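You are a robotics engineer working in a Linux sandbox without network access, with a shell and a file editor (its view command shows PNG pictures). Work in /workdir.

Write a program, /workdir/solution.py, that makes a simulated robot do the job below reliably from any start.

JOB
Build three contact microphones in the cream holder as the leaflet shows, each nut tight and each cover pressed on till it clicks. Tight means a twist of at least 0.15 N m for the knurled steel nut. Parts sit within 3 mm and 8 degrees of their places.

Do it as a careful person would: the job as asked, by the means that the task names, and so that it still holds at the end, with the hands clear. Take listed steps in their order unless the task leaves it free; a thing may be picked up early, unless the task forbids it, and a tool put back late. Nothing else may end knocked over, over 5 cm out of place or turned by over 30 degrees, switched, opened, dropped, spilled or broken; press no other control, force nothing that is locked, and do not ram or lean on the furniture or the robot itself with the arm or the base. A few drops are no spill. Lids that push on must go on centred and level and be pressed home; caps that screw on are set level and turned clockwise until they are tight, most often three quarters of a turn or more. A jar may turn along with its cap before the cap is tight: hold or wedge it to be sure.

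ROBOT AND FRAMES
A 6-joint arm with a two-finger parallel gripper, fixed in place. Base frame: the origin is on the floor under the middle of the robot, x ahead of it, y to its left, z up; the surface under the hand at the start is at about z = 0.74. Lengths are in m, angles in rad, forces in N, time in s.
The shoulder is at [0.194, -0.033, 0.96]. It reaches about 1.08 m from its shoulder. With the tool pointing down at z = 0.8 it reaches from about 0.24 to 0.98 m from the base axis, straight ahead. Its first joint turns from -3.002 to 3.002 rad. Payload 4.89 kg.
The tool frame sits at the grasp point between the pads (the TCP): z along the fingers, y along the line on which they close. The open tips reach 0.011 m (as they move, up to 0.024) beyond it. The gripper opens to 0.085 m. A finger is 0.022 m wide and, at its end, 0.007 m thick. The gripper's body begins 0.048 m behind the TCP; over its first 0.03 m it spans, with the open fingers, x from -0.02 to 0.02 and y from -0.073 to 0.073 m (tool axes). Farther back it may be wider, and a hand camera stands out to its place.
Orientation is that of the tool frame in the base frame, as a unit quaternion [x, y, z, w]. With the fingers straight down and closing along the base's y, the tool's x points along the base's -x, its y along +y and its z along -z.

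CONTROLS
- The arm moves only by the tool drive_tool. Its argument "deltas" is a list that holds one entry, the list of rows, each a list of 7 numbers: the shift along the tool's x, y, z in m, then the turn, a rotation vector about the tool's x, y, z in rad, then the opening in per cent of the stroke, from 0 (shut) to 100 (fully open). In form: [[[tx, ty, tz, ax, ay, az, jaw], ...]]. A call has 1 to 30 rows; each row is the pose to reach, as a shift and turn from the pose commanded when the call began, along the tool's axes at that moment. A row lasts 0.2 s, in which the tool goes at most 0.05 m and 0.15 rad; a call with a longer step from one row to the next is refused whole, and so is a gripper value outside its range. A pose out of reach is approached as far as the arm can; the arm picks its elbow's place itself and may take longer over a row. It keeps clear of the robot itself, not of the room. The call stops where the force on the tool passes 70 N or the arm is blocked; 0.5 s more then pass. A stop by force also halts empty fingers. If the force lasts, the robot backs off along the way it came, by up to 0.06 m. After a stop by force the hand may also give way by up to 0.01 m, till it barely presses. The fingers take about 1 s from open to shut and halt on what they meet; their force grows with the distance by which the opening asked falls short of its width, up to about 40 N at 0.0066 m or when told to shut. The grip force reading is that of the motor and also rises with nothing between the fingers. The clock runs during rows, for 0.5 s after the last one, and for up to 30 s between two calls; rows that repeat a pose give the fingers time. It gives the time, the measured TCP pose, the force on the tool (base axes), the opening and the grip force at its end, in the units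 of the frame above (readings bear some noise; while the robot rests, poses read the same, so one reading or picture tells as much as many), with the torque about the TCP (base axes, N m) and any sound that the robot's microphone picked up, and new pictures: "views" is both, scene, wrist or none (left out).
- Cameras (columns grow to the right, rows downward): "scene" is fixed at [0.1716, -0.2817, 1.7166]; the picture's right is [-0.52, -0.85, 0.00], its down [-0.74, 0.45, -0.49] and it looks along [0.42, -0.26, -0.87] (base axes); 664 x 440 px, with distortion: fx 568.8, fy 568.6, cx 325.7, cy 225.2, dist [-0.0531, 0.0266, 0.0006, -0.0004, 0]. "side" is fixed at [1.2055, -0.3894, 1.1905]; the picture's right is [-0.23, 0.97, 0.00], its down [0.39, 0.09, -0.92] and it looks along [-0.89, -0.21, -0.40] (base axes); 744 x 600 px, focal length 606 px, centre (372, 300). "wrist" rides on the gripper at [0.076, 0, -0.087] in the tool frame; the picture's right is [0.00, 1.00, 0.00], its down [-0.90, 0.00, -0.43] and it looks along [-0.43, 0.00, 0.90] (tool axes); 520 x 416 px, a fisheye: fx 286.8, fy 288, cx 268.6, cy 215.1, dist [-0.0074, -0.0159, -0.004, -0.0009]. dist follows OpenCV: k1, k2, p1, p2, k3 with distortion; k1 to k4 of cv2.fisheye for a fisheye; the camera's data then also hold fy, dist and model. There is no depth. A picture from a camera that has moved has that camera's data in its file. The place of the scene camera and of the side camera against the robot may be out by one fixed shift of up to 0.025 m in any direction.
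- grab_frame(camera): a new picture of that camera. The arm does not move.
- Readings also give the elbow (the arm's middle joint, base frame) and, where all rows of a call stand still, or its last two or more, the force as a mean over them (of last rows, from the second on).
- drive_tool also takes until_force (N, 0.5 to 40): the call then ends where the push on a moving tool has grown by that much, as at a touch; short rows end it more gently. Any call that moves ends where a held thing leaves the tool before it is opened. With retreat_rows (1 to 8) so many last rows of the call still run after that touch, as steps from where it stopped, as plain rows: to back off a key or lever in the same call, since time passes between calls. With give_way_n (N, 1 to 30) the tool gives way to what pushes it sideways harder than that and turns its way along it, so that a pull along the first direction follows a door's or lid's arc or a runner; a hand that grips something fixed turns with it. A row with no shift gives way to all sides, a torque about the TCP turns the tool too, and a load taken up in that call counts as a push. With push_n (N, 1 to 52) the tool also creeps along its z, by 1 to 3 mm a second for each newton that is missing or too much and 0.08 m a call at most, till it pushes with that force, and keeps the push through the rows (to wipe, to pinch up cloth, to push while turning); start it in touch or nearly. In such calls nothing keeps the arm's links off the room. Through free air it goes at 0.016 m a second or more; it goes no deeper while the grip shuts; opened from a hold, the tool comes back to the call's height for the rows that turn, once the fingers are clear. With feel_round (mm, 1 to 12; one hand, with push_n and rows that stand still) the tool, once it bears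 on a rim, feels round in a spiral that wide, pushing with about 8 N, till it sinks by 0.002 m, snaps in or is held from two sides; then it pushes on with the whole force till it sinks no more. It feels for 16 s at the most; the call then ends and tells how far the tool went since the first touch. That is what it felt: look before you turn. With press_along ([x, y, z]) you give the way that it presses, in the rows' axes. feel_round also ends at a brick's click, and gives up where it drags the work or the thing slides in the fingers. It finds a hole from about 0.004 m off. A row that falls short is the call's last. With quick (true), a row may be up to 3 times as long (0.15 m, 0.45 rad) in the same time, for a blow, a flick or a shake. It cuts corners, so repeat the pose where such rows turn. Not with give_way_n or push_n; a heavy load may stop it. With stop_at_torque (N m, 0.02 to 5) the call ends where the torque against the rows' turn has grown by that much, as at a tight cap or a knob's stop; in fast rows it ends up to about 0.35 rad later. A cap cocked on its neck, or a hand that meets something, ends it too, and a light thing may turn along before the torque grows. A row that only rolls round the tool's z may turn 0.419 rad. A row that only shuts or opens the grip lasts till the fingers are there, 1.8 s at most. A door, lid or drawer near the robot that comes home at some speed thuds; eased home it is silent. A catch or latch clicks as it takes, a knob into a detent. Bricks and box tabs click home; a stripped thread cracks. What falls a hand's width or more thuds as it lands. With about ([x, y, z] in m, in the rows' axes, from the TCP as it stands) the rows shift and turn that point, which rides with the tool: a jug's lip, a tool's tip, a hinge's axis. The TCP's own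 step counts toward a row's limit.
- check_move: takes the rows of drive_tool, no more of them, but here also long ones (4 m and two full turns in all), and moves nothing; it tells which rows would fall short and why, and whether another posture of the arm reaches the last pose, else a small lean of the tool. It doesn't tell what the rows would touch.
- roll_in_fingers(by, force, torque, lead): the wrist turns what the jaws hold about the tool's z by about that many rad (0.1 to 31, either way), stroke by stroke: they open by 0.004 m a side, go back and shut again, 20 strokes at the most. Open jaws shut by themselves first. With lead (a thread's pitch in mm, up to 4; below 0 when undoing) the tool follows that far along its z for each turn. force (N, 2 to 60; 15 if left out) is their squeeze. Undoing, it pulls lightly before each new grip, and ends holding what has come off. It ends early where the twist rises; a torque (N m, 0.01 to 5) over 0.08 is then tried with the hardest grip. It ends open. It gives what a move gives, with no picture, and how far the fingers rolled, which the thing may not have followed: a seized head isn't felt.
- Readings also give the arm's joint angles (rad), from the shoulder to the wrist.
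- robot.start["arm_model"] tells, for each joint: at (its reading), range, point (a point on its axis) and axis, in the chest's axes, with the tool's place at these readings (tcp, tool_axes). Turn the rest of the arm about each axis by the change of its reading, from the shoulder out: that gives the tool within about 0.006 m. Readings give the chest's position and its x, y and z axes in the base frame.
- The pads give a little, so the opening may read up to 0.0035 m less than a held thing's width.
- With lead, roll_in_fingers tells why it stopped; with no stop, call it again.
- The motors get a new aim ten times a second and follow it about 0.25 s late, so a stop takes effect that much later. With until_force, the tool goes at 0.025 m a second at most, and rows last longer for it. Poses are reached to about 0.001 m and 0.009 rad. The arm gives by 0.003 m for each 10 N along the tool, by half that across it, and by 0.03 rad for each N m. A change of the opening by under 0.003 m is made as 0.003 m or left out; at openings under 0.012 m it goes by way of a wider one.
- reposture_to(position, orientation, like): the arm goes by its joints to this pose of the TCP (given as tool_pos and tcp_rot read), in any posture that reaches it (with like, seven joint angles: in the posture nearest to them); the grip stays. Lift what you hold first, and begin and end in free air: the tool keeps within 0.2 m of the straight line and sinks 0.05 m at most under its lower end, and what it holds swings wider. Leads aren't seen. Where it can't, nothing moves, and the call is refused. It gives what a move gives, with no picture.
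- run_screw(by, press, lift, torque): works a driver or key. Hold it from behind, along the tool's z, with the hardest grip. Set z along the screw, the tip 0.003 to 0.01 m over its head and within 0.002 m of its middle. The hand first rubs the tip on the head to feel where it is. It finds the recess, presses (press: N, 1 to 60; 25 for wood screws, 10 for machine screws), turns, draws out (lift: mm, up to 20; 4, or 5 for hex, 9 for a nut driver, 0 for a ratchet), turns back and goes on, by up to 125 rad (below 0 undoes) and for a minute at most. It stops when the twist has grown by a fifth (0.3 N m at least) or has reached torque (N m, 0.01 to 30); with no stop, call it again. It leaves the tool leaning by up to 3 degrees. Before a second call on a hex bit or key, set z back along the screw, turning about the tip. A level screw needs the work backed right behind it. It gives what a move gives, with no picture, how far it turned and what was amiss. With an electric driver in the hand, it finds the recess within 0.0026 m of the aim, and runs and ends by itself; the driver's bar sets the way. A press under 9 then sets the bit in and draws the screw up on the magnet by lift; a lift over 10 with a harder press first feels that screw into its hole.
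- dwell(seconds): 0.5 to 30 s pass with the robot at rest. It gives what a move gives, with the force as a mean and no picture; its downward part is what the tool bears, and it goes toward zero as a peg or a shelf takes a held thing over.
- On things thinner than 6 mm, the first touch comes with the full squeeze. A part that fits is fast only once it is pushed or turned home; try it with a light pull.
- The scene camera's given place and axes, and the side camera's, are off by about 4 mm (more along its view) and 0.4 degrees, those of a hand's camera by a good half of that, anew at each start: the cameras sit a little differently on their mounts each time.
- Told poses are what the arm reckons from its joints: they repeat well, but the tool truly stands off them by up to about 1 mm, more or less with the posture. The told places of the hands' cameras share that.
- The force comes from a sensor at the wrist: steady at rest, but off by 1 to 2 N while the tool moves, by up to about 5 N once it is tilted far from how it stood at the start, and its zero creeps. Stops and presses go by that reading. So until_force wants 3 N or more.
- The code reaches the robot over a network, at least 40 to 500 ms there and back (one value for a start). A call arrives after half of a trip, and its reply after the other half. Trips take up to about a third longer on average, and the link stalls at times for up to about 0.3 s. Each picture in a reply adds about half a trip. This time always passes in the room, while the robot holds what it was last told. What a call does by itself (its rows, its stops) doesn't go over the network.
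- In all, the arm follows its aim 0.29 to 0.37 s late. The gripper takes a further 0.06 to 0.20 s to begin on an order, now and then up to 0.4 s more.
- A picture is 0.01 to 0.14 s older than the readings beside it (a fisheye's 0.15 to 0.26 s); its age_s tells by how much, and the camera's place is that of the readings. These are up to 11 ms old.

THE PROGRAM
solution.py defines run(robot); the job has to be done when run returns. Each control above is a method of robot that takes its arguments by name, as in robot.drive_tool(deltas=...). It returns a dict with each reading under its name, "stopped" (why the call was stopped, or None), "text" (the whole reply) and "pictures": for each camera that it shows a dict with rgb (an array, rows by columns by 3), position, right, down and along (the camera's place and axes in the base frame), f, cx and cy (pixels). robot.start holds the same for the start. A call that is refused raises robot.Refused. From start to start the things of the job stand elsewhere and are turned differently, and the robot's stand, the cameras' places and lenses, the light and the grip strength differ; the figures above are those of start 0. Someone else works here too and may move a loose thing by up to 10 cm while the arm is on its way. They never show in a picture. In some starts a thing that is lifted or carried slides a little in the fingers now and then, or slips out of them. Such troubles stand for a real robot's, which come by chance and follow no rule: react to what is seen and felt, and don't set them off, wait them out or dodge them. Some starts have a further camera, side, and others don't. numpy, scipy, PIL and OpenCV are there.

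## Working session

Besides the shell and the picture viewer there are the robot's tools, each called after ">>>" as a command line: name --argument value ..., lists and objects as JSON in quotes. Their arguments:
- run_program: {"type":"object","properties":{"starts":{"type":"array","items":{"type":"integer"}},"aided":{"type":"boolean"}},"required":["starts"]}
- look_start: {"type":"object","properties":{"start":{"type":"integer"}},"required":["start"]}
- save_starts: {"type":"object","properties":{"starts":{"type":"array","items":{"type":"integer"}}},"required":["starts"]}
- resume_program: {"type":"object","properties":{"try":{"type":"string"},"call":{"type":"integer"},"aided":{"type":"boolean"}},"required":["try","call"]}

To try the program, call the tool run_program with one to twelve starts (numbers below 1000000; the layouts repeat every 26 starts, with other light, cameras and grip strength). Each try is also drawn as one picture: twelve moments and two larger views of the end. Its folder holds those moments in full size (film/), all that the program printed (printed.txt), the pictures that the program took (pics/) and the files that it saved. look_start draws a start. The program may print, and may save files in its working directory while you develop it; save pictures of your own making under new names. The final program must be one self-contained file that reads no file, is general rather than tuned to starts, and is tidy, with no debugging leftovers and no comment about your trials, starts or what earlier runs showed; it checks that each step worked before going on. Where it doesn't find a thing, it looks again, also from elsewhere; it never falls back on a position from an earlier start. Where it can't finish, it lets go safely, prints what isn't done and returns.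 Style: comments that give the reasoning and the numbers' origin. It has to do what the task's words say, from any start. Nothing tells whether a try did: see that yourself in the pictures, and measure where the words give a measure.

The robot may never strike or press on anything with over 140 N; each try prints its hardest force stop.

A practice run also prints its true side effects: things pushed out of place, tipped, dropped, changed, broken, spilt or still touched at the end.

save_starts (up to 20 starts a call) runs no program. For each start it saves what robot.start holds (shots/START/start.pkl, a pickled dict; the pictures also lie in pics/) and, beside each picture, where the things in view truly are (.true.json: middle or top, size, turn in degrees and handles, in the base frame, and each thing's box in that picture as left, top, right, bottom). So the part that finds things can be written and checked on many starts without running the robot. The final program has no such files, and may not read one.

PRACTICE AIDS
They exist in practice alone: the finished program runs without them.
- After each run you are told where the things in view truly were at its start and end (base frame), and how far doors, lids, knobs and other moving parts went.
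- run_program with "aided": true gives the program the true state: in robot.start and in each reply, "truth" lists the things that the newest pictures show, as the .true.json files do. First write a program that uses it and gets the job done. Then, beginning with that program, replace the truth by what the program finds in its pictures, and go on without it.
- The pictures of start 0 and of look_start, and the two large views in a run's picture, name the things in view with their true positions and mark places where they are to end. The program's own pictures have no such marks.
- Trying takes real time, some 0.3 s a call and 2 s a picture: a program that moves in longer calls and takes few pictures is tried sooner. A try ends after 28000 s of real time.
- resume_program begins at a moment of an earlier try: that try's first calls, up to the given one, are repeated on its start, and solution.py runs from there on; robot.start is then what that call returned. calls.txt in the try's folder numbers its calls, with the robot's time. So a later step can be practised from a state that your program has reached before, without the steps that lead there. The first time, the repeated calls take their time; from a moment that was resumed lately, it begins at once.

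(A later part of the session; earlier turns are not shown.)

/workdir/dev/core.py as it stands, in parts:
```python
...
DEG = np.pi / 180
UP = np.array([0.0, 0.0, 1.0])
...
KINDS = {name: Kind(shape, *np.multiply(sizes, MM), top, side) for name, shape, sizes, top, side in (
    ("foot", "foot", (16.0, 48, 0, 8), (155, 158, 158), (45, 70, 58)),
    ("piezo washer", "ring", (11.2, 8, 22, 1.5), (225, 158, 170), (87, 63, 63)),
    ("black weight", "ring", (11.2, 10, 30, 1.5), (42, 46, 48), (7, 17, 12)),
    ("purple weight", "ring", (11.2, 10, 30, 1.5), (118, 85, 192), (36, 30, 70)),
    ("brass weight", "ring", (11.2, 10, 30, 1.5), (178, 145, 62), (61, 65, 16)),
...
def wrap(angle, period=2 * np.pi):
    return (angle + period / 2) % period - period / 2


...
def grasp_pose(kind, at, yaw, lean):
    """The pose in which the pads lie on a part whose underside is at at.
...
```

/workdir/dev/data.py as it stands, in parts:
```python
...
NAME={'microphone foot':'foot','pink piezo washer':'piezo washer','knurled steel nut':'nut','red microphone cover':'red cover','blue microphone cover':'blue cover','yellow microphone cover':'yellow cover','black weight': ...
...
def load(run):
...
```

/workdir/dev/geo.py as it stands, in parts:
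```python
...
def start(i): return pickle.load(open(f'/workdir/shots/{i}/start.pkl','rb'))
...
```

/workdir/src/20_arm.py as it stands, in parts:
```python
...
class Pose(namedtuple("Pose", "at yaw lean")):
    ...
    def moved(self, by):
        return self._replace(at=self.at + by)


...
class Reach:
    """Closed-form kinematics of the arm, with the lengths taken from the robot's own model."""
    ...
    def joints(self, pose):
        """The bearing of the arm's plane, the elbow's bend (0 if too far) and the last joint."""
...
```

>>> run_program --starts '[6,10]' --aided true

```text
start 6: the program ran to its end; ended at 932 s after 370 calls; force stops 0; side effects: none; picture: runs/011_start6/film.png
truly, at the start (base frame, m): microphone foot middle [0.624, -0.571, 0.764], turned 93.0 degrees; pink piezo washer middle [0.592, -0.69, 0.744], turned -87.0 degrees; brass weight middle [0.258, -0.645, 0.745], turned -67.0 degrees; microphone foot middle [0.645, -0.476, 0.764], turned -26.0 degrees; pink piezo washer middle [0.219, -0.5, 0.744], turned -129.0 degrees; purple weight middle [0.221, -0.699, 0.745], turned -148.0 degrees; microphone foot middle [0.532, -0.468, 0.764], turned -123.0 degrees; pink piezo washer middle [0.416, -0.609, 0.744], turned 164.0 degrees; black weight middle [0.292, -0.585, 0.745], turned 98.0 degrees; knurled steel nut middle [0.197, -0.607, 0.744], turned 45.0 degrees; red microphone cover middle [0.439, -0.553, 0.759], turned 155.0 degrees; knurled steel nut middle [0.351, -0.49, 0.744], turned 118.0 degrees; yellow microphone cover middle [0.359, -0.566, 0.759], turned -120.0 degrees; knurled steel nut middle [0.577, -0.735, 0.744], turned -75.0 degrees; blue microphone cover middle [0.437, -0.459,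 0.759], turned -45.0 degrees; wooden tray middle [0.015, -0.586, 0.754], turned 180.0 degrees
truly, at the end (base frame, m): microphone foot middle [0.336, -0.701, 0.774], turned 59.0 degrees; pink piezo washer middle [0.335, -0.702, 0.776], turned -89.0 degrees; brass weight middle [0.479, -0.701, 0.785], turned 42.0 degrees; microphone foot middle [0.479, -0.701, 0.774], turned -122.0 degrees; pink piezo washer middle [0.479, -0.701, 0.776], turned -20.0 degrees; purple weight middle [0.408, -0.701, 0.785], turned -12.0 degrees; microphone foot middle [0.408, -0.701, 0.774], turned 179.0 degrees; pink piezo washer middle [0.408, -0.701, 0.776], turned 165.0 degrees; black weight middle [0.336, -0.701, 0.785], turned 126.0 degrees; knurled steel nut middle [0.408, -0.701, 0.794], turned 172.0 degrees; red microphone cover middle [0.479, -0.701, 0.785], turned -175.0 degrees; knurled steel nut middle [0.336, -0.701, 0.794], turned 65.0 degrees; yellow microphone cover middle [0.408, -0.701, 0.785], turned -118.0 degrees; knurled steel nut middle [0.479, -0.701, 0.794], turned -108.0 degrees; blue microphone cover middle [0.336, -0.701, 0.785], turned -131.0 degrees; yellow guard cage middle [0.725, -0.506, 0.779], turned -180.0 degrees
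[' check 0.79 [-0.28  0.22  0.  ] 0.0']

start 10: the program ran to its end; ended at 198 s after 63 calls; force stops 0; side effects: none; picture: runs/011_start10/film.png
truly, at the start (base frame, m): microphone foot middle [0.737, -0.612, 0.764], turned -58.0 degrees; pink piezo washer middle [0.573, -0.638, 0.744], turned 30.0 degrees; brass weight middle [0.388, -0.724, 0.745], turned 44.0 degrees; microphone foot middle [0.341, -0.667, 0.764], turned 8.0 degrees; pink piezo washer middle [0.406, -0.653, 0.744], turned -151.0 degrees; purple weight middle [0.66, -0.68, 0.745], turned -174.0 degrees; microphone foot middle [0.726, -0.815, 0.764], turned 37.0 degrees; pink piezo washer middle [0.339, -0.838, 0.744], turned 28.0 degrees; black weight middle [0.579, -0.539, 0.745], turned -64.0 degrees; knurled steel nut middle [0.598, -0.722, 0.744], turned -171.0 degrees; red microphone cover middle [0.297, -0.536, 0.759], turned -169.0 degrees; knurled steel nut middle [0.476, -0.681, 0.744], turned -50.0 degrees; yellow microphone cover middle [0.395, -0.579, 0.759], turned 17.0 degrees; knurled steel nut middle [0.547, -0.7, 0.744], turned -20.0 degrees; blue microphone cover middle [0.508, -0.557, 0.759], turned -137.0 degrees
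truly, at the end (base frame, m): microphone foot middle [0.436, -0.801, 0.774], turned -60.0 degrees; pink piezo washer middle [0.573, -0.638, 0.744], turned 30.0 degrees; brass weight middle [0.388, -0.724, 0.745], turned 44.0 degrees; microphone foot middle [0.508, -0.801, 0.774], turned 60.0 degrees; pink piezo washer middle [0.406, -0.653, 0.744], turned -151.0 degrees; purple weight middle [0.66, -0.68, 0.745], turned -174.0 degrees; microphone foot middle [0.726, -0.815, 0.764], turned 37.0 degrees; pink piezo washer middle [0.339, -0.838, 0.744], turned 28.0 degrees; black weight middle [0.579, -0.539, 0.745], turned -64.0 degrees; knurled steel nut middle [0.598, -0.722, 0.744], turned -171.0 degrees; red microphone cover middle [0.297, -0.536, 0.759], turned -169.0 degrees; knurled steel nut middle [0.476, -0.681, 0.744], turned -50.0 degrees; yellow microphone cover middle [0.395, -0.579, 0.759], turned 17.0 degrees; knurled steel nut middle [0.547, -0.7, 0.744], turned -20.0 degrees; blue microphone cover middle [0.508, -0.557, 0.759], turned -137.0 degrees; red contact microphone middle [0.14, -0.881, 0.752], turned 180.0 degrees
['  File "solution.py", line 905, in take\n    raise Trouble(f"no {name} could be found and taken")\n<run_path>.Trouble: no foot could be found and taken\n']
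```

```bash
cd /workdir && wc -l src/*.py && cut -c1-170 runs/011_start6/trace.txt | awk 'NR<36 || (NR>62 && NR<100) || NR>150' ; echo; cut -c1-200 runs/011_start10/trace.txt | head -32
```

```text
   81 src/10_head.py
  168 src/20_arm.py
  119 src/30_picture.py
   89 src/40_holder.py
  155 src/50_parts.py
   68 src/60_plan.py
  445 src/70_job.py
 1125 total
14 55.0 holder Holder(at=array([ 0.4073, -0.7007,  0.74  ]), yaw=np.float64(-0.0005273607010253537)) [-0.0007  0.0011  0.0003  0.001  -0.0007  0.0052] 0.8938492063492064
14 55.0 parts 15 []
14 55.0 plan foot 6.3 (array([ 0.624, -0.571,  0.771]), 123, 0) 90
15 62.1  look 0.86 [ 0.6 -0.2  0. ] []
18 70.2  grip 0.032 [0.7, 0.0, 0.4] [-0.2  0.5 -0.4]
19 74.1  held 0.76 [-0.01 -0.11  0.  ] -1.0
21 79.2  lower [0. 0. 0.] 4 True -0.2 [ 0.4 -0.9  1. ] [ 0. -0.] 0.032
23 83.3  check 0.86 [-0.36  0.16  0.  ] 0.0
23 83.3 plan foot 11.4 (array([ 0.532, -0.468,  0.771]), 147, 0) 90
24 87.6  look 0.91 [0.4 0.2 0. ] []
27 94.6  grip 0.032 [0.3, -0.5, 0.6] [-0.2  0.2  0.2]
28 98.6  held 0.67 [-0.04 -0.13  0.  ] 0.8
30 103.6  lower [0. 0. 0.] 4 True 0.4 [ 0.1 -0.1  1. ] [0.3 0.2] 0.032
32 107.7  check 0.89 [-0.01  0.2   0.  ] 0.3
32 107.7 plan foot 13.9 (array([ 0.643, -0.476,  0.772]), 184, 5) 90
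33 112.8  look 0.88 [0.4 0.3 0. ] []
36 119.9  grip 0.032 [0.9, 0.2, 0.4] [0.  0.3 0. ]
37 124.8  held 0.8 [ 0.06 -0.12 -0.01] -1.2
39 129.8  lower [0. 0. 0.] 4 True -0.2 [ 0.3 -0.8  1.2] [ 0.1 -0.1] 0.032
41 134.0  check 0.76 [0.08 0.19 0.  ] -0.5
41 134.0 plan piezo washer 7.2 (array([ 0.591, -0.688,  0.766]), 90, 5) 90
42 139.3  look 1.0 [0.1 0.2 0. ] []
45 146.6  grip 0.022 [0.2, -0.2, 0.1] [-0.3  0.4  0.1]
46 150.1  held 0.95 [ 0.04 -0.07 -0.  ] 0.0
46 150.1  foot 0.7 [ 0.33 -0.23  0.  ]
48 156.9  lower [0. 0. 0.] 4 True -0.0 [ 0.5 -0.3  1.2] [-0.  -0.1] 0.022
50 161.1  check 0.84 [-0.37 -0.21  0.  ] 0.0
50 161.1 plan piezo washer 11.9 (array([ 0.415, -0.607,  0.766]), 105, 5) 105
51 165.4  look 1.0 [0.1 0.3 0. ] []
54 172.6  grip 0.0229 [0.2, 0.0, 0.5] [-0.2  0.5 -0.1]
55 175.6  held 0.82 [-0.2  -0.08  0.02] 0.0
55 175.6  foot 0.76 [-0.11  0.22  0.  ]
57 182.4  lower [0. 0. 0.] 4 True 0.11 [-0.4 -0.1  1.1] [0.  0.1] 0.0229
59 186.4  check 0.77 [-0.24  0.38  0.  ] 0.0
59 186.4 plan piezo washer 14.0 (array([ 0.222, -0.5  ,  0.768]), 360, 15) 105
98 301.6 plan nut 5.6 (array([ 0.351, -0.49 ,  0.765]), 135, 0) 90
99 307.1  look 1.0 [0.5 0.  0. ] []
102 314.4  grip 0.0248 [0.0, -0.7, 0.4] [ 0.1 -0.  -0.2]
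103 318.0  held 0.96 [ 0.26 -0.15  0.  ] 0.0
103 318.0  foot 0.41 [-0.16  0.21  0.  ]
105 322.5  lower [0. 0. 0.] 4 True -0.0 [ 0.1 -0.5  0.9] [ 0.4 -0.2] 0.0248
105 322.5  stroke 0 270 -65
110 334.1  turn 0.93 0.0248 [2.7, -0.9, 0.1] [-0.1, -0.03, 0.04] None
115 348.9  turn 1.86 0.0248 [3.4, -1.0, 0.0] [0.07, -0.14, 0.07] None
120 361.4  turn 2.79 0.0248 [3.4, -0.8, 0.3] [0.06, -0.14, 0.04] None
125 374.0  turn 3.72 0.0248 [2.9, -0.3, -0.4] [0.04, -0.17, 0.04] None
130 388.4  turn 4.65 0.0248 [3.7, -0.7, -0.3] [0.1, -0.04, 0.04] None
135 401.2  turn 5.58 0.0248 [3.1, -0.5, 0.0] [0.06, -0.23, 0.03] None
140 412.4  turn 6.15 0.0239 [0.5, -0.9, -0.2] [0.08, -0.04, 0.04] stopped in row 11: the torque grew by the amount asked; the commanded pose is now the measured one
144 417.9  twist 0.04 0.0239 [0.1, -1.2, 0.2]
145 419.4  twist 0.14 0.0239 [0.4, 0.1, -0.4]
146 420.9  twist 0.27 0.0239 [0.4, -0.6, -0.7]
148 425.4  check 0.85 [ 0.84 -0.65  0.  ] 0.0
148 425.4 plan nut 16.5 (array([ 0.578, -0.731,  0.768]), 435, 25) 135
149 430.4  look 1.0 [-0.2  0.   0. ] []
152 438.0  grip 0.0 [-0.8, 1.5, 0.5] [0. 0. 0.]
159 459.7 parts 5 []
159 459.7 plan nut 15.8 (array([ 0.201, -0.606,  0.768]), 360, 25) 135
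160 469.0  look 1.0 [-0.1  0.3  0. ] []
163 476.0  grip 0.0245 [-0.6, -0.8, 0.7] [-0.   0.4  0.2]
165 482.9  held 0.63 [ 0.87 -0.15 -0.4 ] 0.0
165 482.9  foot 0.47 [0.77 0.38 0.  ]
167 487.4  lower [0. 0. 0.] 4 True 0.11 [-0.2 -0.8  0.5] [-0.5 -0.5] 0.0245
167 487.4  stroke 0 275 -60
172 499.6  turn 0.93 0.0248 [-0.7, -2.9, 0.2] [0.0, -0.03, 0.05] None
177 513.9  turn 1.86 0.0248 [-0.1, -0.9, 0.2] [0.1, 0.02, 0.06] None
182 527.2  turn 2.79 0.0248 [-1.8, -3.0, 0.1] [-0.02, 0.12, 0.04] None
187 540.8  turn 3.72 0.0245 [-0.8, -0.5, 0.6] [0.0, 0.01, 0.02] None
192 553.9  turn 4.65 0.0245 [-0.3, -0.9, -0.2] [0.06, 0.09, 0.05] None
197 566.5  turn 5.58 0.0245 [0.0, -0.7, -0.3] [0.08, 0.0, 0.06] None
202 579.4  turn 6.29 0.0248 [0.4, -1.4, 0.0] [0.18, 0.05, -0.07] stopped in row 12: the torque grew by the amount asked; the commanded pose is now the measured one
206 585.3  twist -0.01 0.0248 [-0.7, -0.4, 0.4]
267 692.4  twist 0.01 0.0248 [0.0, -0.7, 0.2]
268 693.9  twist 0.01 0.0248 [-0.1, -0.3, 0.6]
269 695.5  twist 0.02 0.0248 [0.6, -0.2, 0.3]
270 697.1  twist -0.01 0.0248 [0.3, -0.4, 0.4]
271 698.6  twist 0.02 0.0248 [-0.2, -0.9, 0.3]
272 700.2  twist 0.01 0.0248 [-0.1, -0.1, 0.5]
273 701.7  twist 0.0 0.0248 [-0.1, -0.7, 0.2]
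274 703.3  twist 0.01 0.0248 [0.2, -0.3, 0.5]
275 704.8  twist 0.02 0.0248 [-0.1, -0.5, 0.3]
280 717.0  turn 0.99 0.0248 [0.7, -0.5, 0.2] [0.11, 0.1, 0.05] None
285 729.1  turn 1.92 0.0248 [-0.1, -0.2, 0.0] [0.09, 0.0, 0.06] None
290 742.6  turn 2.85 0.0245 [0.3, -0.8, 0.5] [0.12, 0.07, 0.05] None
295 756.3  turn 3.78 0.0239 [-0.3, 0.1, 0.1] [0.02, 0.0, 0.04] None
300 768.4  turn 4.72 0.0248 [0.7, -0.1, 0.6] [0.11, 0.08, 0.06] None
305 781.2  turn 5.65 0.0248 [0.0, -0.2, 0.0] [0.06, 0.04, 0.05] None
310 791.8  turn 5.85 0.0248 [0.3, -0.5, 0.3] [0.1, 0.01, -0.11] stopped in row 4: the torque grew by the amount asked; the commanded pose is now the measured one
314 797.5  twist 0.02 0.0248 [-1.0, -0.1, -0.1]
315 799.1  twist 0.03 0.0248 [0.8, -1.1, 0.3]
316 800.6  twist 0.16 0.0248 [0.3, -0.6, 0.2]
317 802.2  twist 0.14 0.0248 [0.3, -0.7, 0.2]
318 803.7  twist 0.14 0.0245 [0.0, -0.7, 0.3]
319 805.3  twist 0.1 0.0245 [0.1, -0.2, 0.2]
320 806.8  twist 0.03 0.0239 [0.3, -0.6, 0.4]
321 808.4  twist 0.15 0.0239 [0.3, -0.8, 0.2]
322 810.0  twist 0.2 0.0236 [0.2, -0.4, 0.3]
323 811.5  twist 0.21 0.0236 [0.1, -0.7, 0.1]
324 813.1  twist 0.28 0.0236 [0.4, -0.7, 0.3]
326 819.5  check 0.98 [-0.08 -0.18  0.  ] 0.0
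326 819.5 plan blue cover 7.0 (array([ 0.437, -0.458,  0.775]), 165, 0) 435
327 825.3  look 1.0 [-0.1  0.   0. ] []
330 832.5  grip 0.0328 [0.8, -0.4, 0.7] [-2.2 -0.6  0.2]
331 837.2  held 0.64 [ 0.16 -0.08  0.  ] 0.0
331 837.2  foot 0.49 [ 0.31 -0.1   0.  ]
333 844.1  lower [0. 0. 0.] 4 True 3.6 [-0.2 -0.2 -0.4] [ 0.4 -1.2] 0.0328
334 845.8  lower [0. 0. 0.] 8 True -0.1 [0.3 1.1 2.2] [ 0.3 -0.6] 0.0328
335 847.8  press [-0.4  3.6  5.1] [ 0.4 -0.8 -0.1] False
336 849.7  press [-0.9  3.  10.1] [ 0.4 -0.6 -0.3] False
337 851.7  press [ 1.2  3.5 15.6] [ 0.3 -0.6 -0.5] False
338 853.6  press [-1.2  6.7 20. ] [ 0.3 -0.  -1.4] True
341 859.5  check 0.6 [-0.02  0.33  0.  ] 0.0
341 859.5 plan yellow cover 10.6 (array([ 0.359, -0.566,  0.775]), 90, 0) 90
342 863.2  look 1.0 [0.  0.2 0. ] []
345 870.7  grip 0.0328 [0.0, -0.6, 1.2] [-1.7 -1.6 -0.1]
346 873.9  held 0.84 [ 0.21 -0.05 -0.  ] 0.0
346 873.9  foot 0.51 [-0.05 -0.23  0.  ]
348 880.7  lower [0. 0. 0.] 4 True 2.89 [0.5 1.2 0.2] [ 0.4 -0.4] 0.0328
349 882.3  lower [0. 0. 0.] 8 True 0.19 [0.7 2.  0.4] [ 0.2 -0.2] 0.0328
350 884.3  press [-0.5  3.2  6.3] [ 0.5 -0.4 -0.2] False
351 886.3  press [ 0.6  2.1 11. ] [ 0.3 -0.3 -0.3] False
352 888.2  press [-2.5  5.1 15.9] [ 0.4  0.3 -1.2] True
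355 893.8  check 0.81 [0.09 0.11 0.  ] 0.0
355 893.8 plan red cover 9.3 (array([ 0.439, -0.548,  0.777]), 90, 10) 120
356 897.6  look 0.92 [0.4 0.6 0. ] []
359 904.7  grip 0.0331 [-0.3, 0.4, 0.0] [-1.6 -0.5 -0.2]
360 907.8  held 0.96 [ 0.11 -0.15 -0.02] 0.0
360 907.8  foot 0.55 [-0.04 -0.3   0.  ]
362 915.1  lower [0. 0. 0.] 4 True 0.2 [-0.1 -0.4  0.7] [-0.3  0.1] 0.0331
363 917.0  press [-0.2  0.9  4.8] [-0.2 -0.  -0.2] False
364 919.0  press [-1.3  2.6 10.2] [-0.2 -0.  -0.3] False
365 921.0  press [-1.9  4.3 15.5] [-0.2 -0.1 -0.5] False
366 923.0  press [-0.7  3.1 18.4] [-0.2  0.3 -1.6] True
369 928.8  check 0.79 [-0.28  0.22  0.  ] 0.0

14 52.6 holder Holder(at=array([ 0.5075, -0.8009,  0.7399]), yaw=np.float64(0.00024828207553746095)) [ 0.0012 -0.0009  0.0043 -0.0065  0.0002 -0.0024] 0.8373015873015873
14 52.6 parts 15 []
14 52.6 plan foot 9.7 (array([ 0.737, -0.61 ,  0.772]), 92, 5) 90
15 59.4  look 0.84 [0.5 0.3 0. ] []
18 66.1  grip 0.032 [-0.1, -0.4, 0.7] [-0.2 -0.1 -0.1]
19 70.0  held 0.65 [ 0.47  0.28 -0.04] -1.0
21 74.2  lower [0. 0. 0.] 4 True 4.3 [0.  0.8 1.4] [0.5 0.5] 0.032
22 76.2  lower [0. 0. 0.] 8 True 0.1 [-0.2  0.   1.5] [0.4 0.3] 0.032
24 80.0  check 0.81 [ 0.15 -0.24  0.  ] -0.6
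24 80.0 plan foot 13.7 (array([ 0.345, -0.664,  0.773]), 38, 10) 90
25 83.5  look 0.89 [-0.2  0.2  0. ] []
28 90.2  grip 0.032 [-0.2, 0.4, 0.9] [-0.1  0.3 -0.2]
29 93.8  held 0.69 [ 0.57  0.37 -0.1 ] 0.1
31 98.5  lower [0. 0. 0.] 4 True 0.1 [-0.3 -0.1  1.4] [0.9 0.5] 0.032
33 102.2  check 0.74 [ 0.04 -0.05  0.  ] -0.3
33 102.2 plan foot inf None None
39 120.5 parts 13 []
39 120.5 plan foot inf None None
45 139.8 parts 13 []
45 139.8 plan foot inf None None
51 159.2 parts 13 []
51 159.2 plan foot inf None None
57 178.5 parts 13 []
57 178.5 plan foot inf None None
63 197.7 parts 13 []
63 197.7 CRASH Traceback (most recent call last):
  File "solution.py", line 1150, in run
    _run(spy)
    ~~~~^^^^^
  File "solution.py", line 1124, in run
    job.fit(name, pocket)
    ~~~~~~~^^^^^^^^^^^^^^
```

View /workdir/runs/011_start6/film.png

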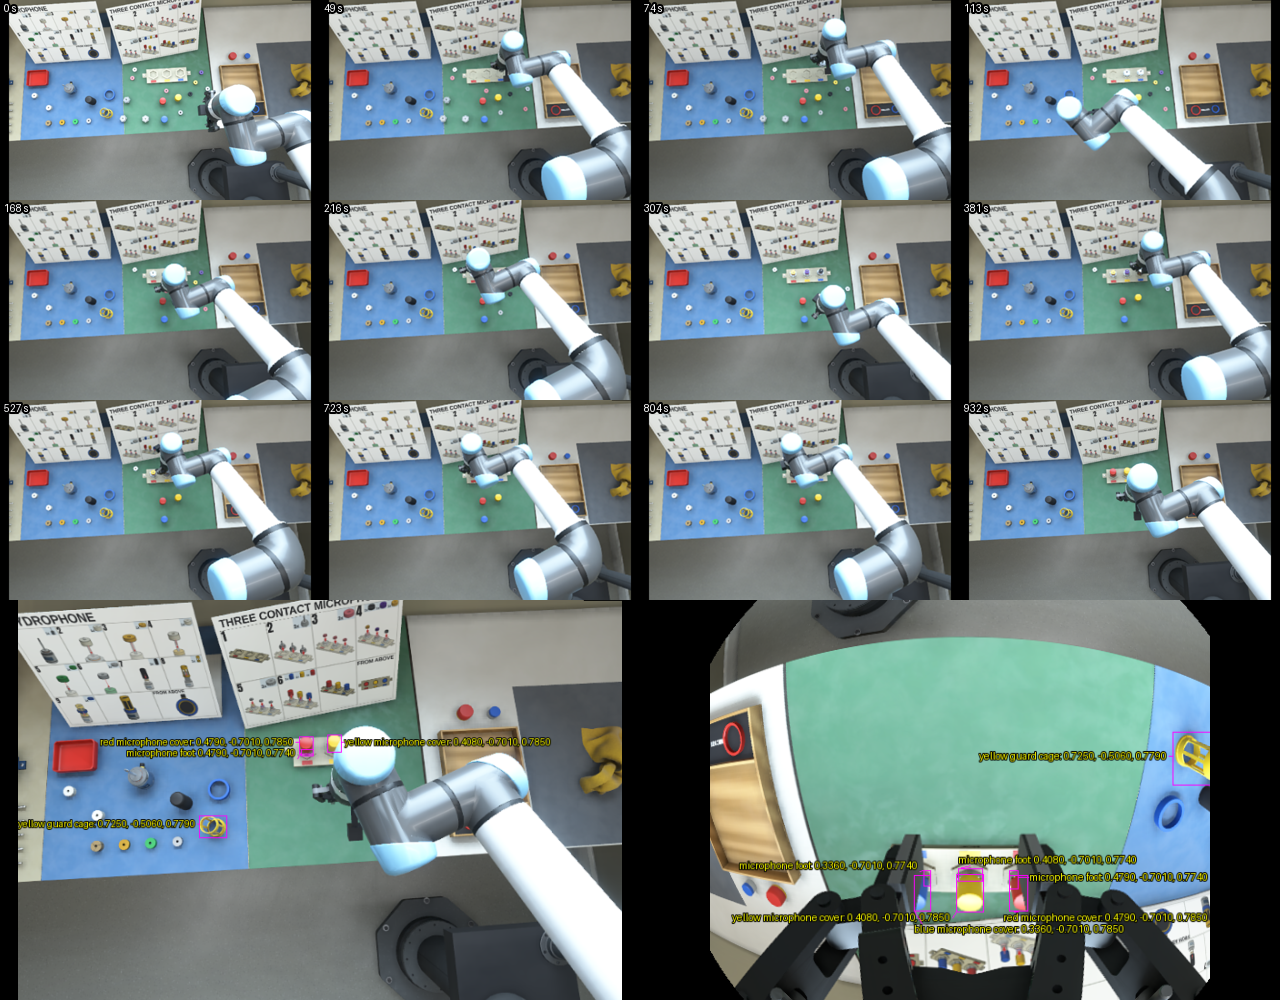

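```bash
cd /workdir && cat > dev/logs.py <<'E'
from data import *
def log(run): return pickle.load(open(f'/workdir/runs/{run}/log.pkl','rb'))
def things(r,key=''): return [(NAME[t['name']],t['centre'],t['yaw'],t['tilt']) for t in r.get('truth',[]) if t['name'] in NAME and key in t['name']]
E
./py - <<'E'
from logs import *
L=log('011_start6')
for i in range(148,156): print(i,L[i]['clock'],L[i]['tool_pos'],L[i]['grip_width'],L[i]['stopped'],things(L[i],'nut'))
E
sed -n '100,135p' runs/011_start6/trace.txt | cut -c1-150 | grep -v "twist -\?0.0"
```

```text
148 425.4 [0.3352, -0.719, 0.8611] 0.038 None [('nut', [0.197, -0.607, 0.744], 45.0, 0), ('nut', [0.336, -0.701, 0.794], 64.0, 0), ('nut', [0.577, -0.735, 0.744], -75.0, 0)]
149 430.4 [0.5858, -0.6881, 0.851] 0.038 None [('nut', [0.197, -0.607, 0.744], 45.0, 0), ('nut', [0.336, -0.701, 0.794], 64.0, 0), ('nut', [0.577, -0.735, 0.744], -75.0, 0)]
150 432.7 [0.5784, -0.7209, 0.8176] 0.038 None [('nut', [0.197, -0.607, 0.744], 45.0, 0), ('nut', [0.336, -0.701, 0.794], 64.0, 0), ('nut', [0.577, -0.735, 0.744], -75.0, 0)]
151 436.0 [0.5782, -0.7207, 0.7673] 0.038 None [('nut', [0.197, -0.607, 0.744], 45.0, 0), ('nut', [0.336, -0.701, 0.794], 64.0, 0), ('nut', [0.577, -0.735, 0.744], -75.0, 0)]
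152 438.0 [0.5787, -0.7207, 0.771] 0.0 stopped in row 1: the held thing left the tool; the commanded pose is now the measured one [('nut', [0.197, -0.607, 0.744], 45.0, 0), ('nut', [0.336, -0.701, 0.794], 64.0, 0), ('nut', [0.572, -0.741, 0.744], -78.0, 0)]
153 439.8 [0.5787, -0.7207, 0.771] 0.038 None [('nut', [0.197, -0.607, 0.744], 45.0, 0), ('nut', [0.336, -0.701, 0.794], 64.0, 0), ('nut', [0.572, -0.741, 0.744], -78.0, 0)]
154 444.2 [0.2382, -0.516, 0.9389] 0.0851 None [('nut', [0.197, -0.607, 0.744], 45.0, 0), ('nut', [0.336, -0.701, 0.794], 64.0, 0), ('nut', [0.572, -0.741, 0.744], -78.0, 0)]
155 447.3 [0.4079, -0.5163, 0.9391] 0.0851 None [('nut', [0.197, -0.607, 0.744], 45.0, 0), ('nut', [0.336, -0.701, 0.794], 64.0, 0), ('nut', [0.572, -0.741, 0.744], -78.0, 0)]
208 588.5  twist 0.11 0.0248 [0.2, -0.3, 0.2]
209 590.0  twist 0.19 0.0248 [0.3, -0.8, 0.5]
210 591.6  twist 0.21 0.0248 [0.5, -0.6, 0.2]
211 593.1  twist 0.26 0.0248 [0.0, -0.8, 0.3]
212 594.7  twist 0.24 0.0248 [-0.2, -1.5, 0.2]
213 596.2  twist 0.21 0.0248 [2.5, -1.1, -0.3]
214 597.8  twist 0.19 0.0248 [2.3, -1.3, 0.1]
215 599.4  twist 0.18 0.0248 [1.9, -3.1, 0.4]
216 600.9  twist 0.15 0.0248 [1.1, -3.2, -0.4]
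217 602.5  twist 0.11 0.0248 [0.4, -1.2, 0.3]
221 608.7  twist 0.2 0.0236 [1.0, -3.2, -0.2]
222 610.2  twist 0.31 0.0239 [0.1, -1.1, 0.5]
225 618.9  check 0.91 [-0.45 -0.96  0.  ] 0.0
225 618.9 plan nut 15.9 (array([ 0.57 , -0.737,  0.768]), 105, 25) 435
226 622.6  look 1.0 [0.1 0.  0. ] []
229 629.6  grip 0.0239 [-0.1, 1.2, -0.3] [0.5 2.  0. ]
230 632.8  held 0.59 [-0.32  0.07  0.15] 0.0
230 632.8  foot 0.69 [-0.31 -0.24  0.  ]
232 637.3  lower [0. 0. 0.] 4 True 0.38 [ 0.3 -1.   0.7] [-0.3  0.4] 0.0239
232 637.3  stroke 0 280 -55
237 645.8  turn 0.06 0.0248 [1.1, -0.4, 0.8] [0.06, 0.03, 0.05] stopped in row 2: the held thing left the tool; the commanded pose is now the measured
```

```bash
cd /workdir && ./py - <<'E'
from logs import *
import geo
s=geo.start(10); R=Reach(s)
for name,at,yaws in (('foot',(0.726,-0.815),37+np.arange(30,360,60)),('black weight',(0.609,-0.867),np.arange(-180,180,15))):
  k=KINDS[name]
  for lean in (-55,-50,-45,-40,-35,-30,30,35,40,45):
    out=[]
    for yaw in yaws:
        p=grasp_pose(k,np.array([*at,.74]),yaw*DEG,lean*DEG)
        b,bend,roll=R.joints(p)
        if bend>0.1: out.append((int(wrap(yaw*DEG)/DEG),round(float(bend),2),round(float(R.joints(p.moved(.085*UP))[1]),2),round(float(roll),2)))
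    print(name,lean,out[:6])
print(s['arm_model']['range'])
L=log('011_start6')
# drift of the tracked pose: replay
import numpy as np
for i in (139,140,141,142,143,144,147,148,149): 
    r=L[i]; ax=Rotation.from_quat(r['tcp_rot']).as_matrix(); print(i,r['joint angles'][-1],np.degrees(np.arctan2(ax[1,0],ax[0,0])).round(1),np.degrees(r['kw']['deltas'][0][-1][5]).round(1),r['grip_width'])
E
```

```text
foot -55 [(-52, 0.58, 0.66, 3.08)]
foot -50 [(-52, 0.54, 0.61, 3.07)]
foot -45 [(-52, 0.47, 0.52, 3.07)]
foot -40 [(-52, 0.36, 0.39, 3.06)]
foot -35 [(-52, 0.11, 0.12, 3.06)]
foot -30 []
foot 30 []
foot 35 [(127, 0.11, 0.12, -0.08)]
foot 40 [(127, 0.36, 0.39, -0.08)]
foot 45 [(127, 0.47, 0.52, -0.08)]
black weight -55 [(-90, 0.5, 0.59, -2.81), (-75, 0.69, 0.77, -3.02), (-59, 0.77, 0.84, 3.08), (-45, 0.76, 0.82, 2.88), (-29, 0.65, 0.72, 2.64), (-15, 0.44, 0.52, 2.34)]
black weight -50 [(-90, 0.49, 0.56, -2.78), (-75, 0.67, 0.73, -3.0), (-59, 0.74, 0.8, 3.07), (-45, 0.73, 0.78, 2.85), (-29, 0.63, 0.68, 2.6), (-15, 0.42, 0.47, 2.3)]
black weight -45 [(-90, 0.45, 0.5, -2.75), (-75, 0.63, 0.67, -2.99), (-59, 0.7, 0.74, 3.06), (-45, 0.68, 0.72, 2.83), (-29, 0.59, 0.62, 2.57), (-15, 0.35, 0.39, 2.27)]
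black weight -40 [(-90, 0.37, 0.4, -2.73), (-75, 0.56, 0.58, -2.98), (-59, 0.63, 0.65, 3.06), (-45, 0.61, 0.63, 2.81), (-29, 0.51, 0.53, 2.55), (-15, 0.23, 0.24, 2.25)]
black weight -35 [(-90, 0.22, 0.23, -2.72), (-75, 0.45, 0.46, -2.98), (-59, 0.52, 0.53, 3.06), (-45, 0.51, 0.51, 2.8), (-29, 0.39, 0.39, 2.53)]
black weight -30 [(-75, 0.27, 0.25, -2.97), (-59, 0.37, 0.35, 3.05), (-45, 0.35, 0.32, 2.79), (-29, 0.15, 0.06, 2.52)]
black weight 30 [(104, 0.27, 0.25, 0.17), (119, 0.37, 0.35, -0.09), (135, 0.35, 0.32, -0.35), (150, 0.15, 0.06, -0.62)]
black weight 35 [(90, 0.22, 0.23, 0.42), (104, 0.45, 0.46, 0.16), (119, 0.52, 0.53, -0.09), (135, 0.51, 0.51, -0.34), (150, 0.39, 0.39, -0.61)]
black weight 40 [(90, 0.37, 0.4, 0.41), (104, 0.56, 0.58, 0.16), (119, 0.63, 0.65, -0.08), (135, 0.61, 0.63, -0.33), (150, 0.51, 0.53, -0.59), (165, 0.23, 0.24, -0.89)]
black weight 45 [(90, 0.45, 0.5, 0.39), (104, 0.63, 0.67, 0.15), (119, 0.7, 0.74, -0.08), (135, 0.68, 0.72, -0.31), (150, 0.59, 0.62, -0.57), (165, 0.35, 0.39, -0.87)]
[[-2.96706, 2.96706], [-1.65806, 1.95477], [0.0, 0.0], [0.03491, 2.86234], [-1.15192, 4.76475], [-2.96706, 2.96706], [-3.05433, 3.05433]]
139 -2.944 -90.1 0.0 0.0239
140 0.597 66.9 335.0 0.0239
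141 0.552 69.5 0.0 0.0337
142 0.553 69.5 -0.0 0.0337
143 0.553 69.5 0.0 0.0239
144 0.6 66.9 2.5 0.0239
147 0.688 61.8 0.0 0.038
148 0.152 92.3 -30.6 0.038
149 0.752 77.5 14.8 0.038
```

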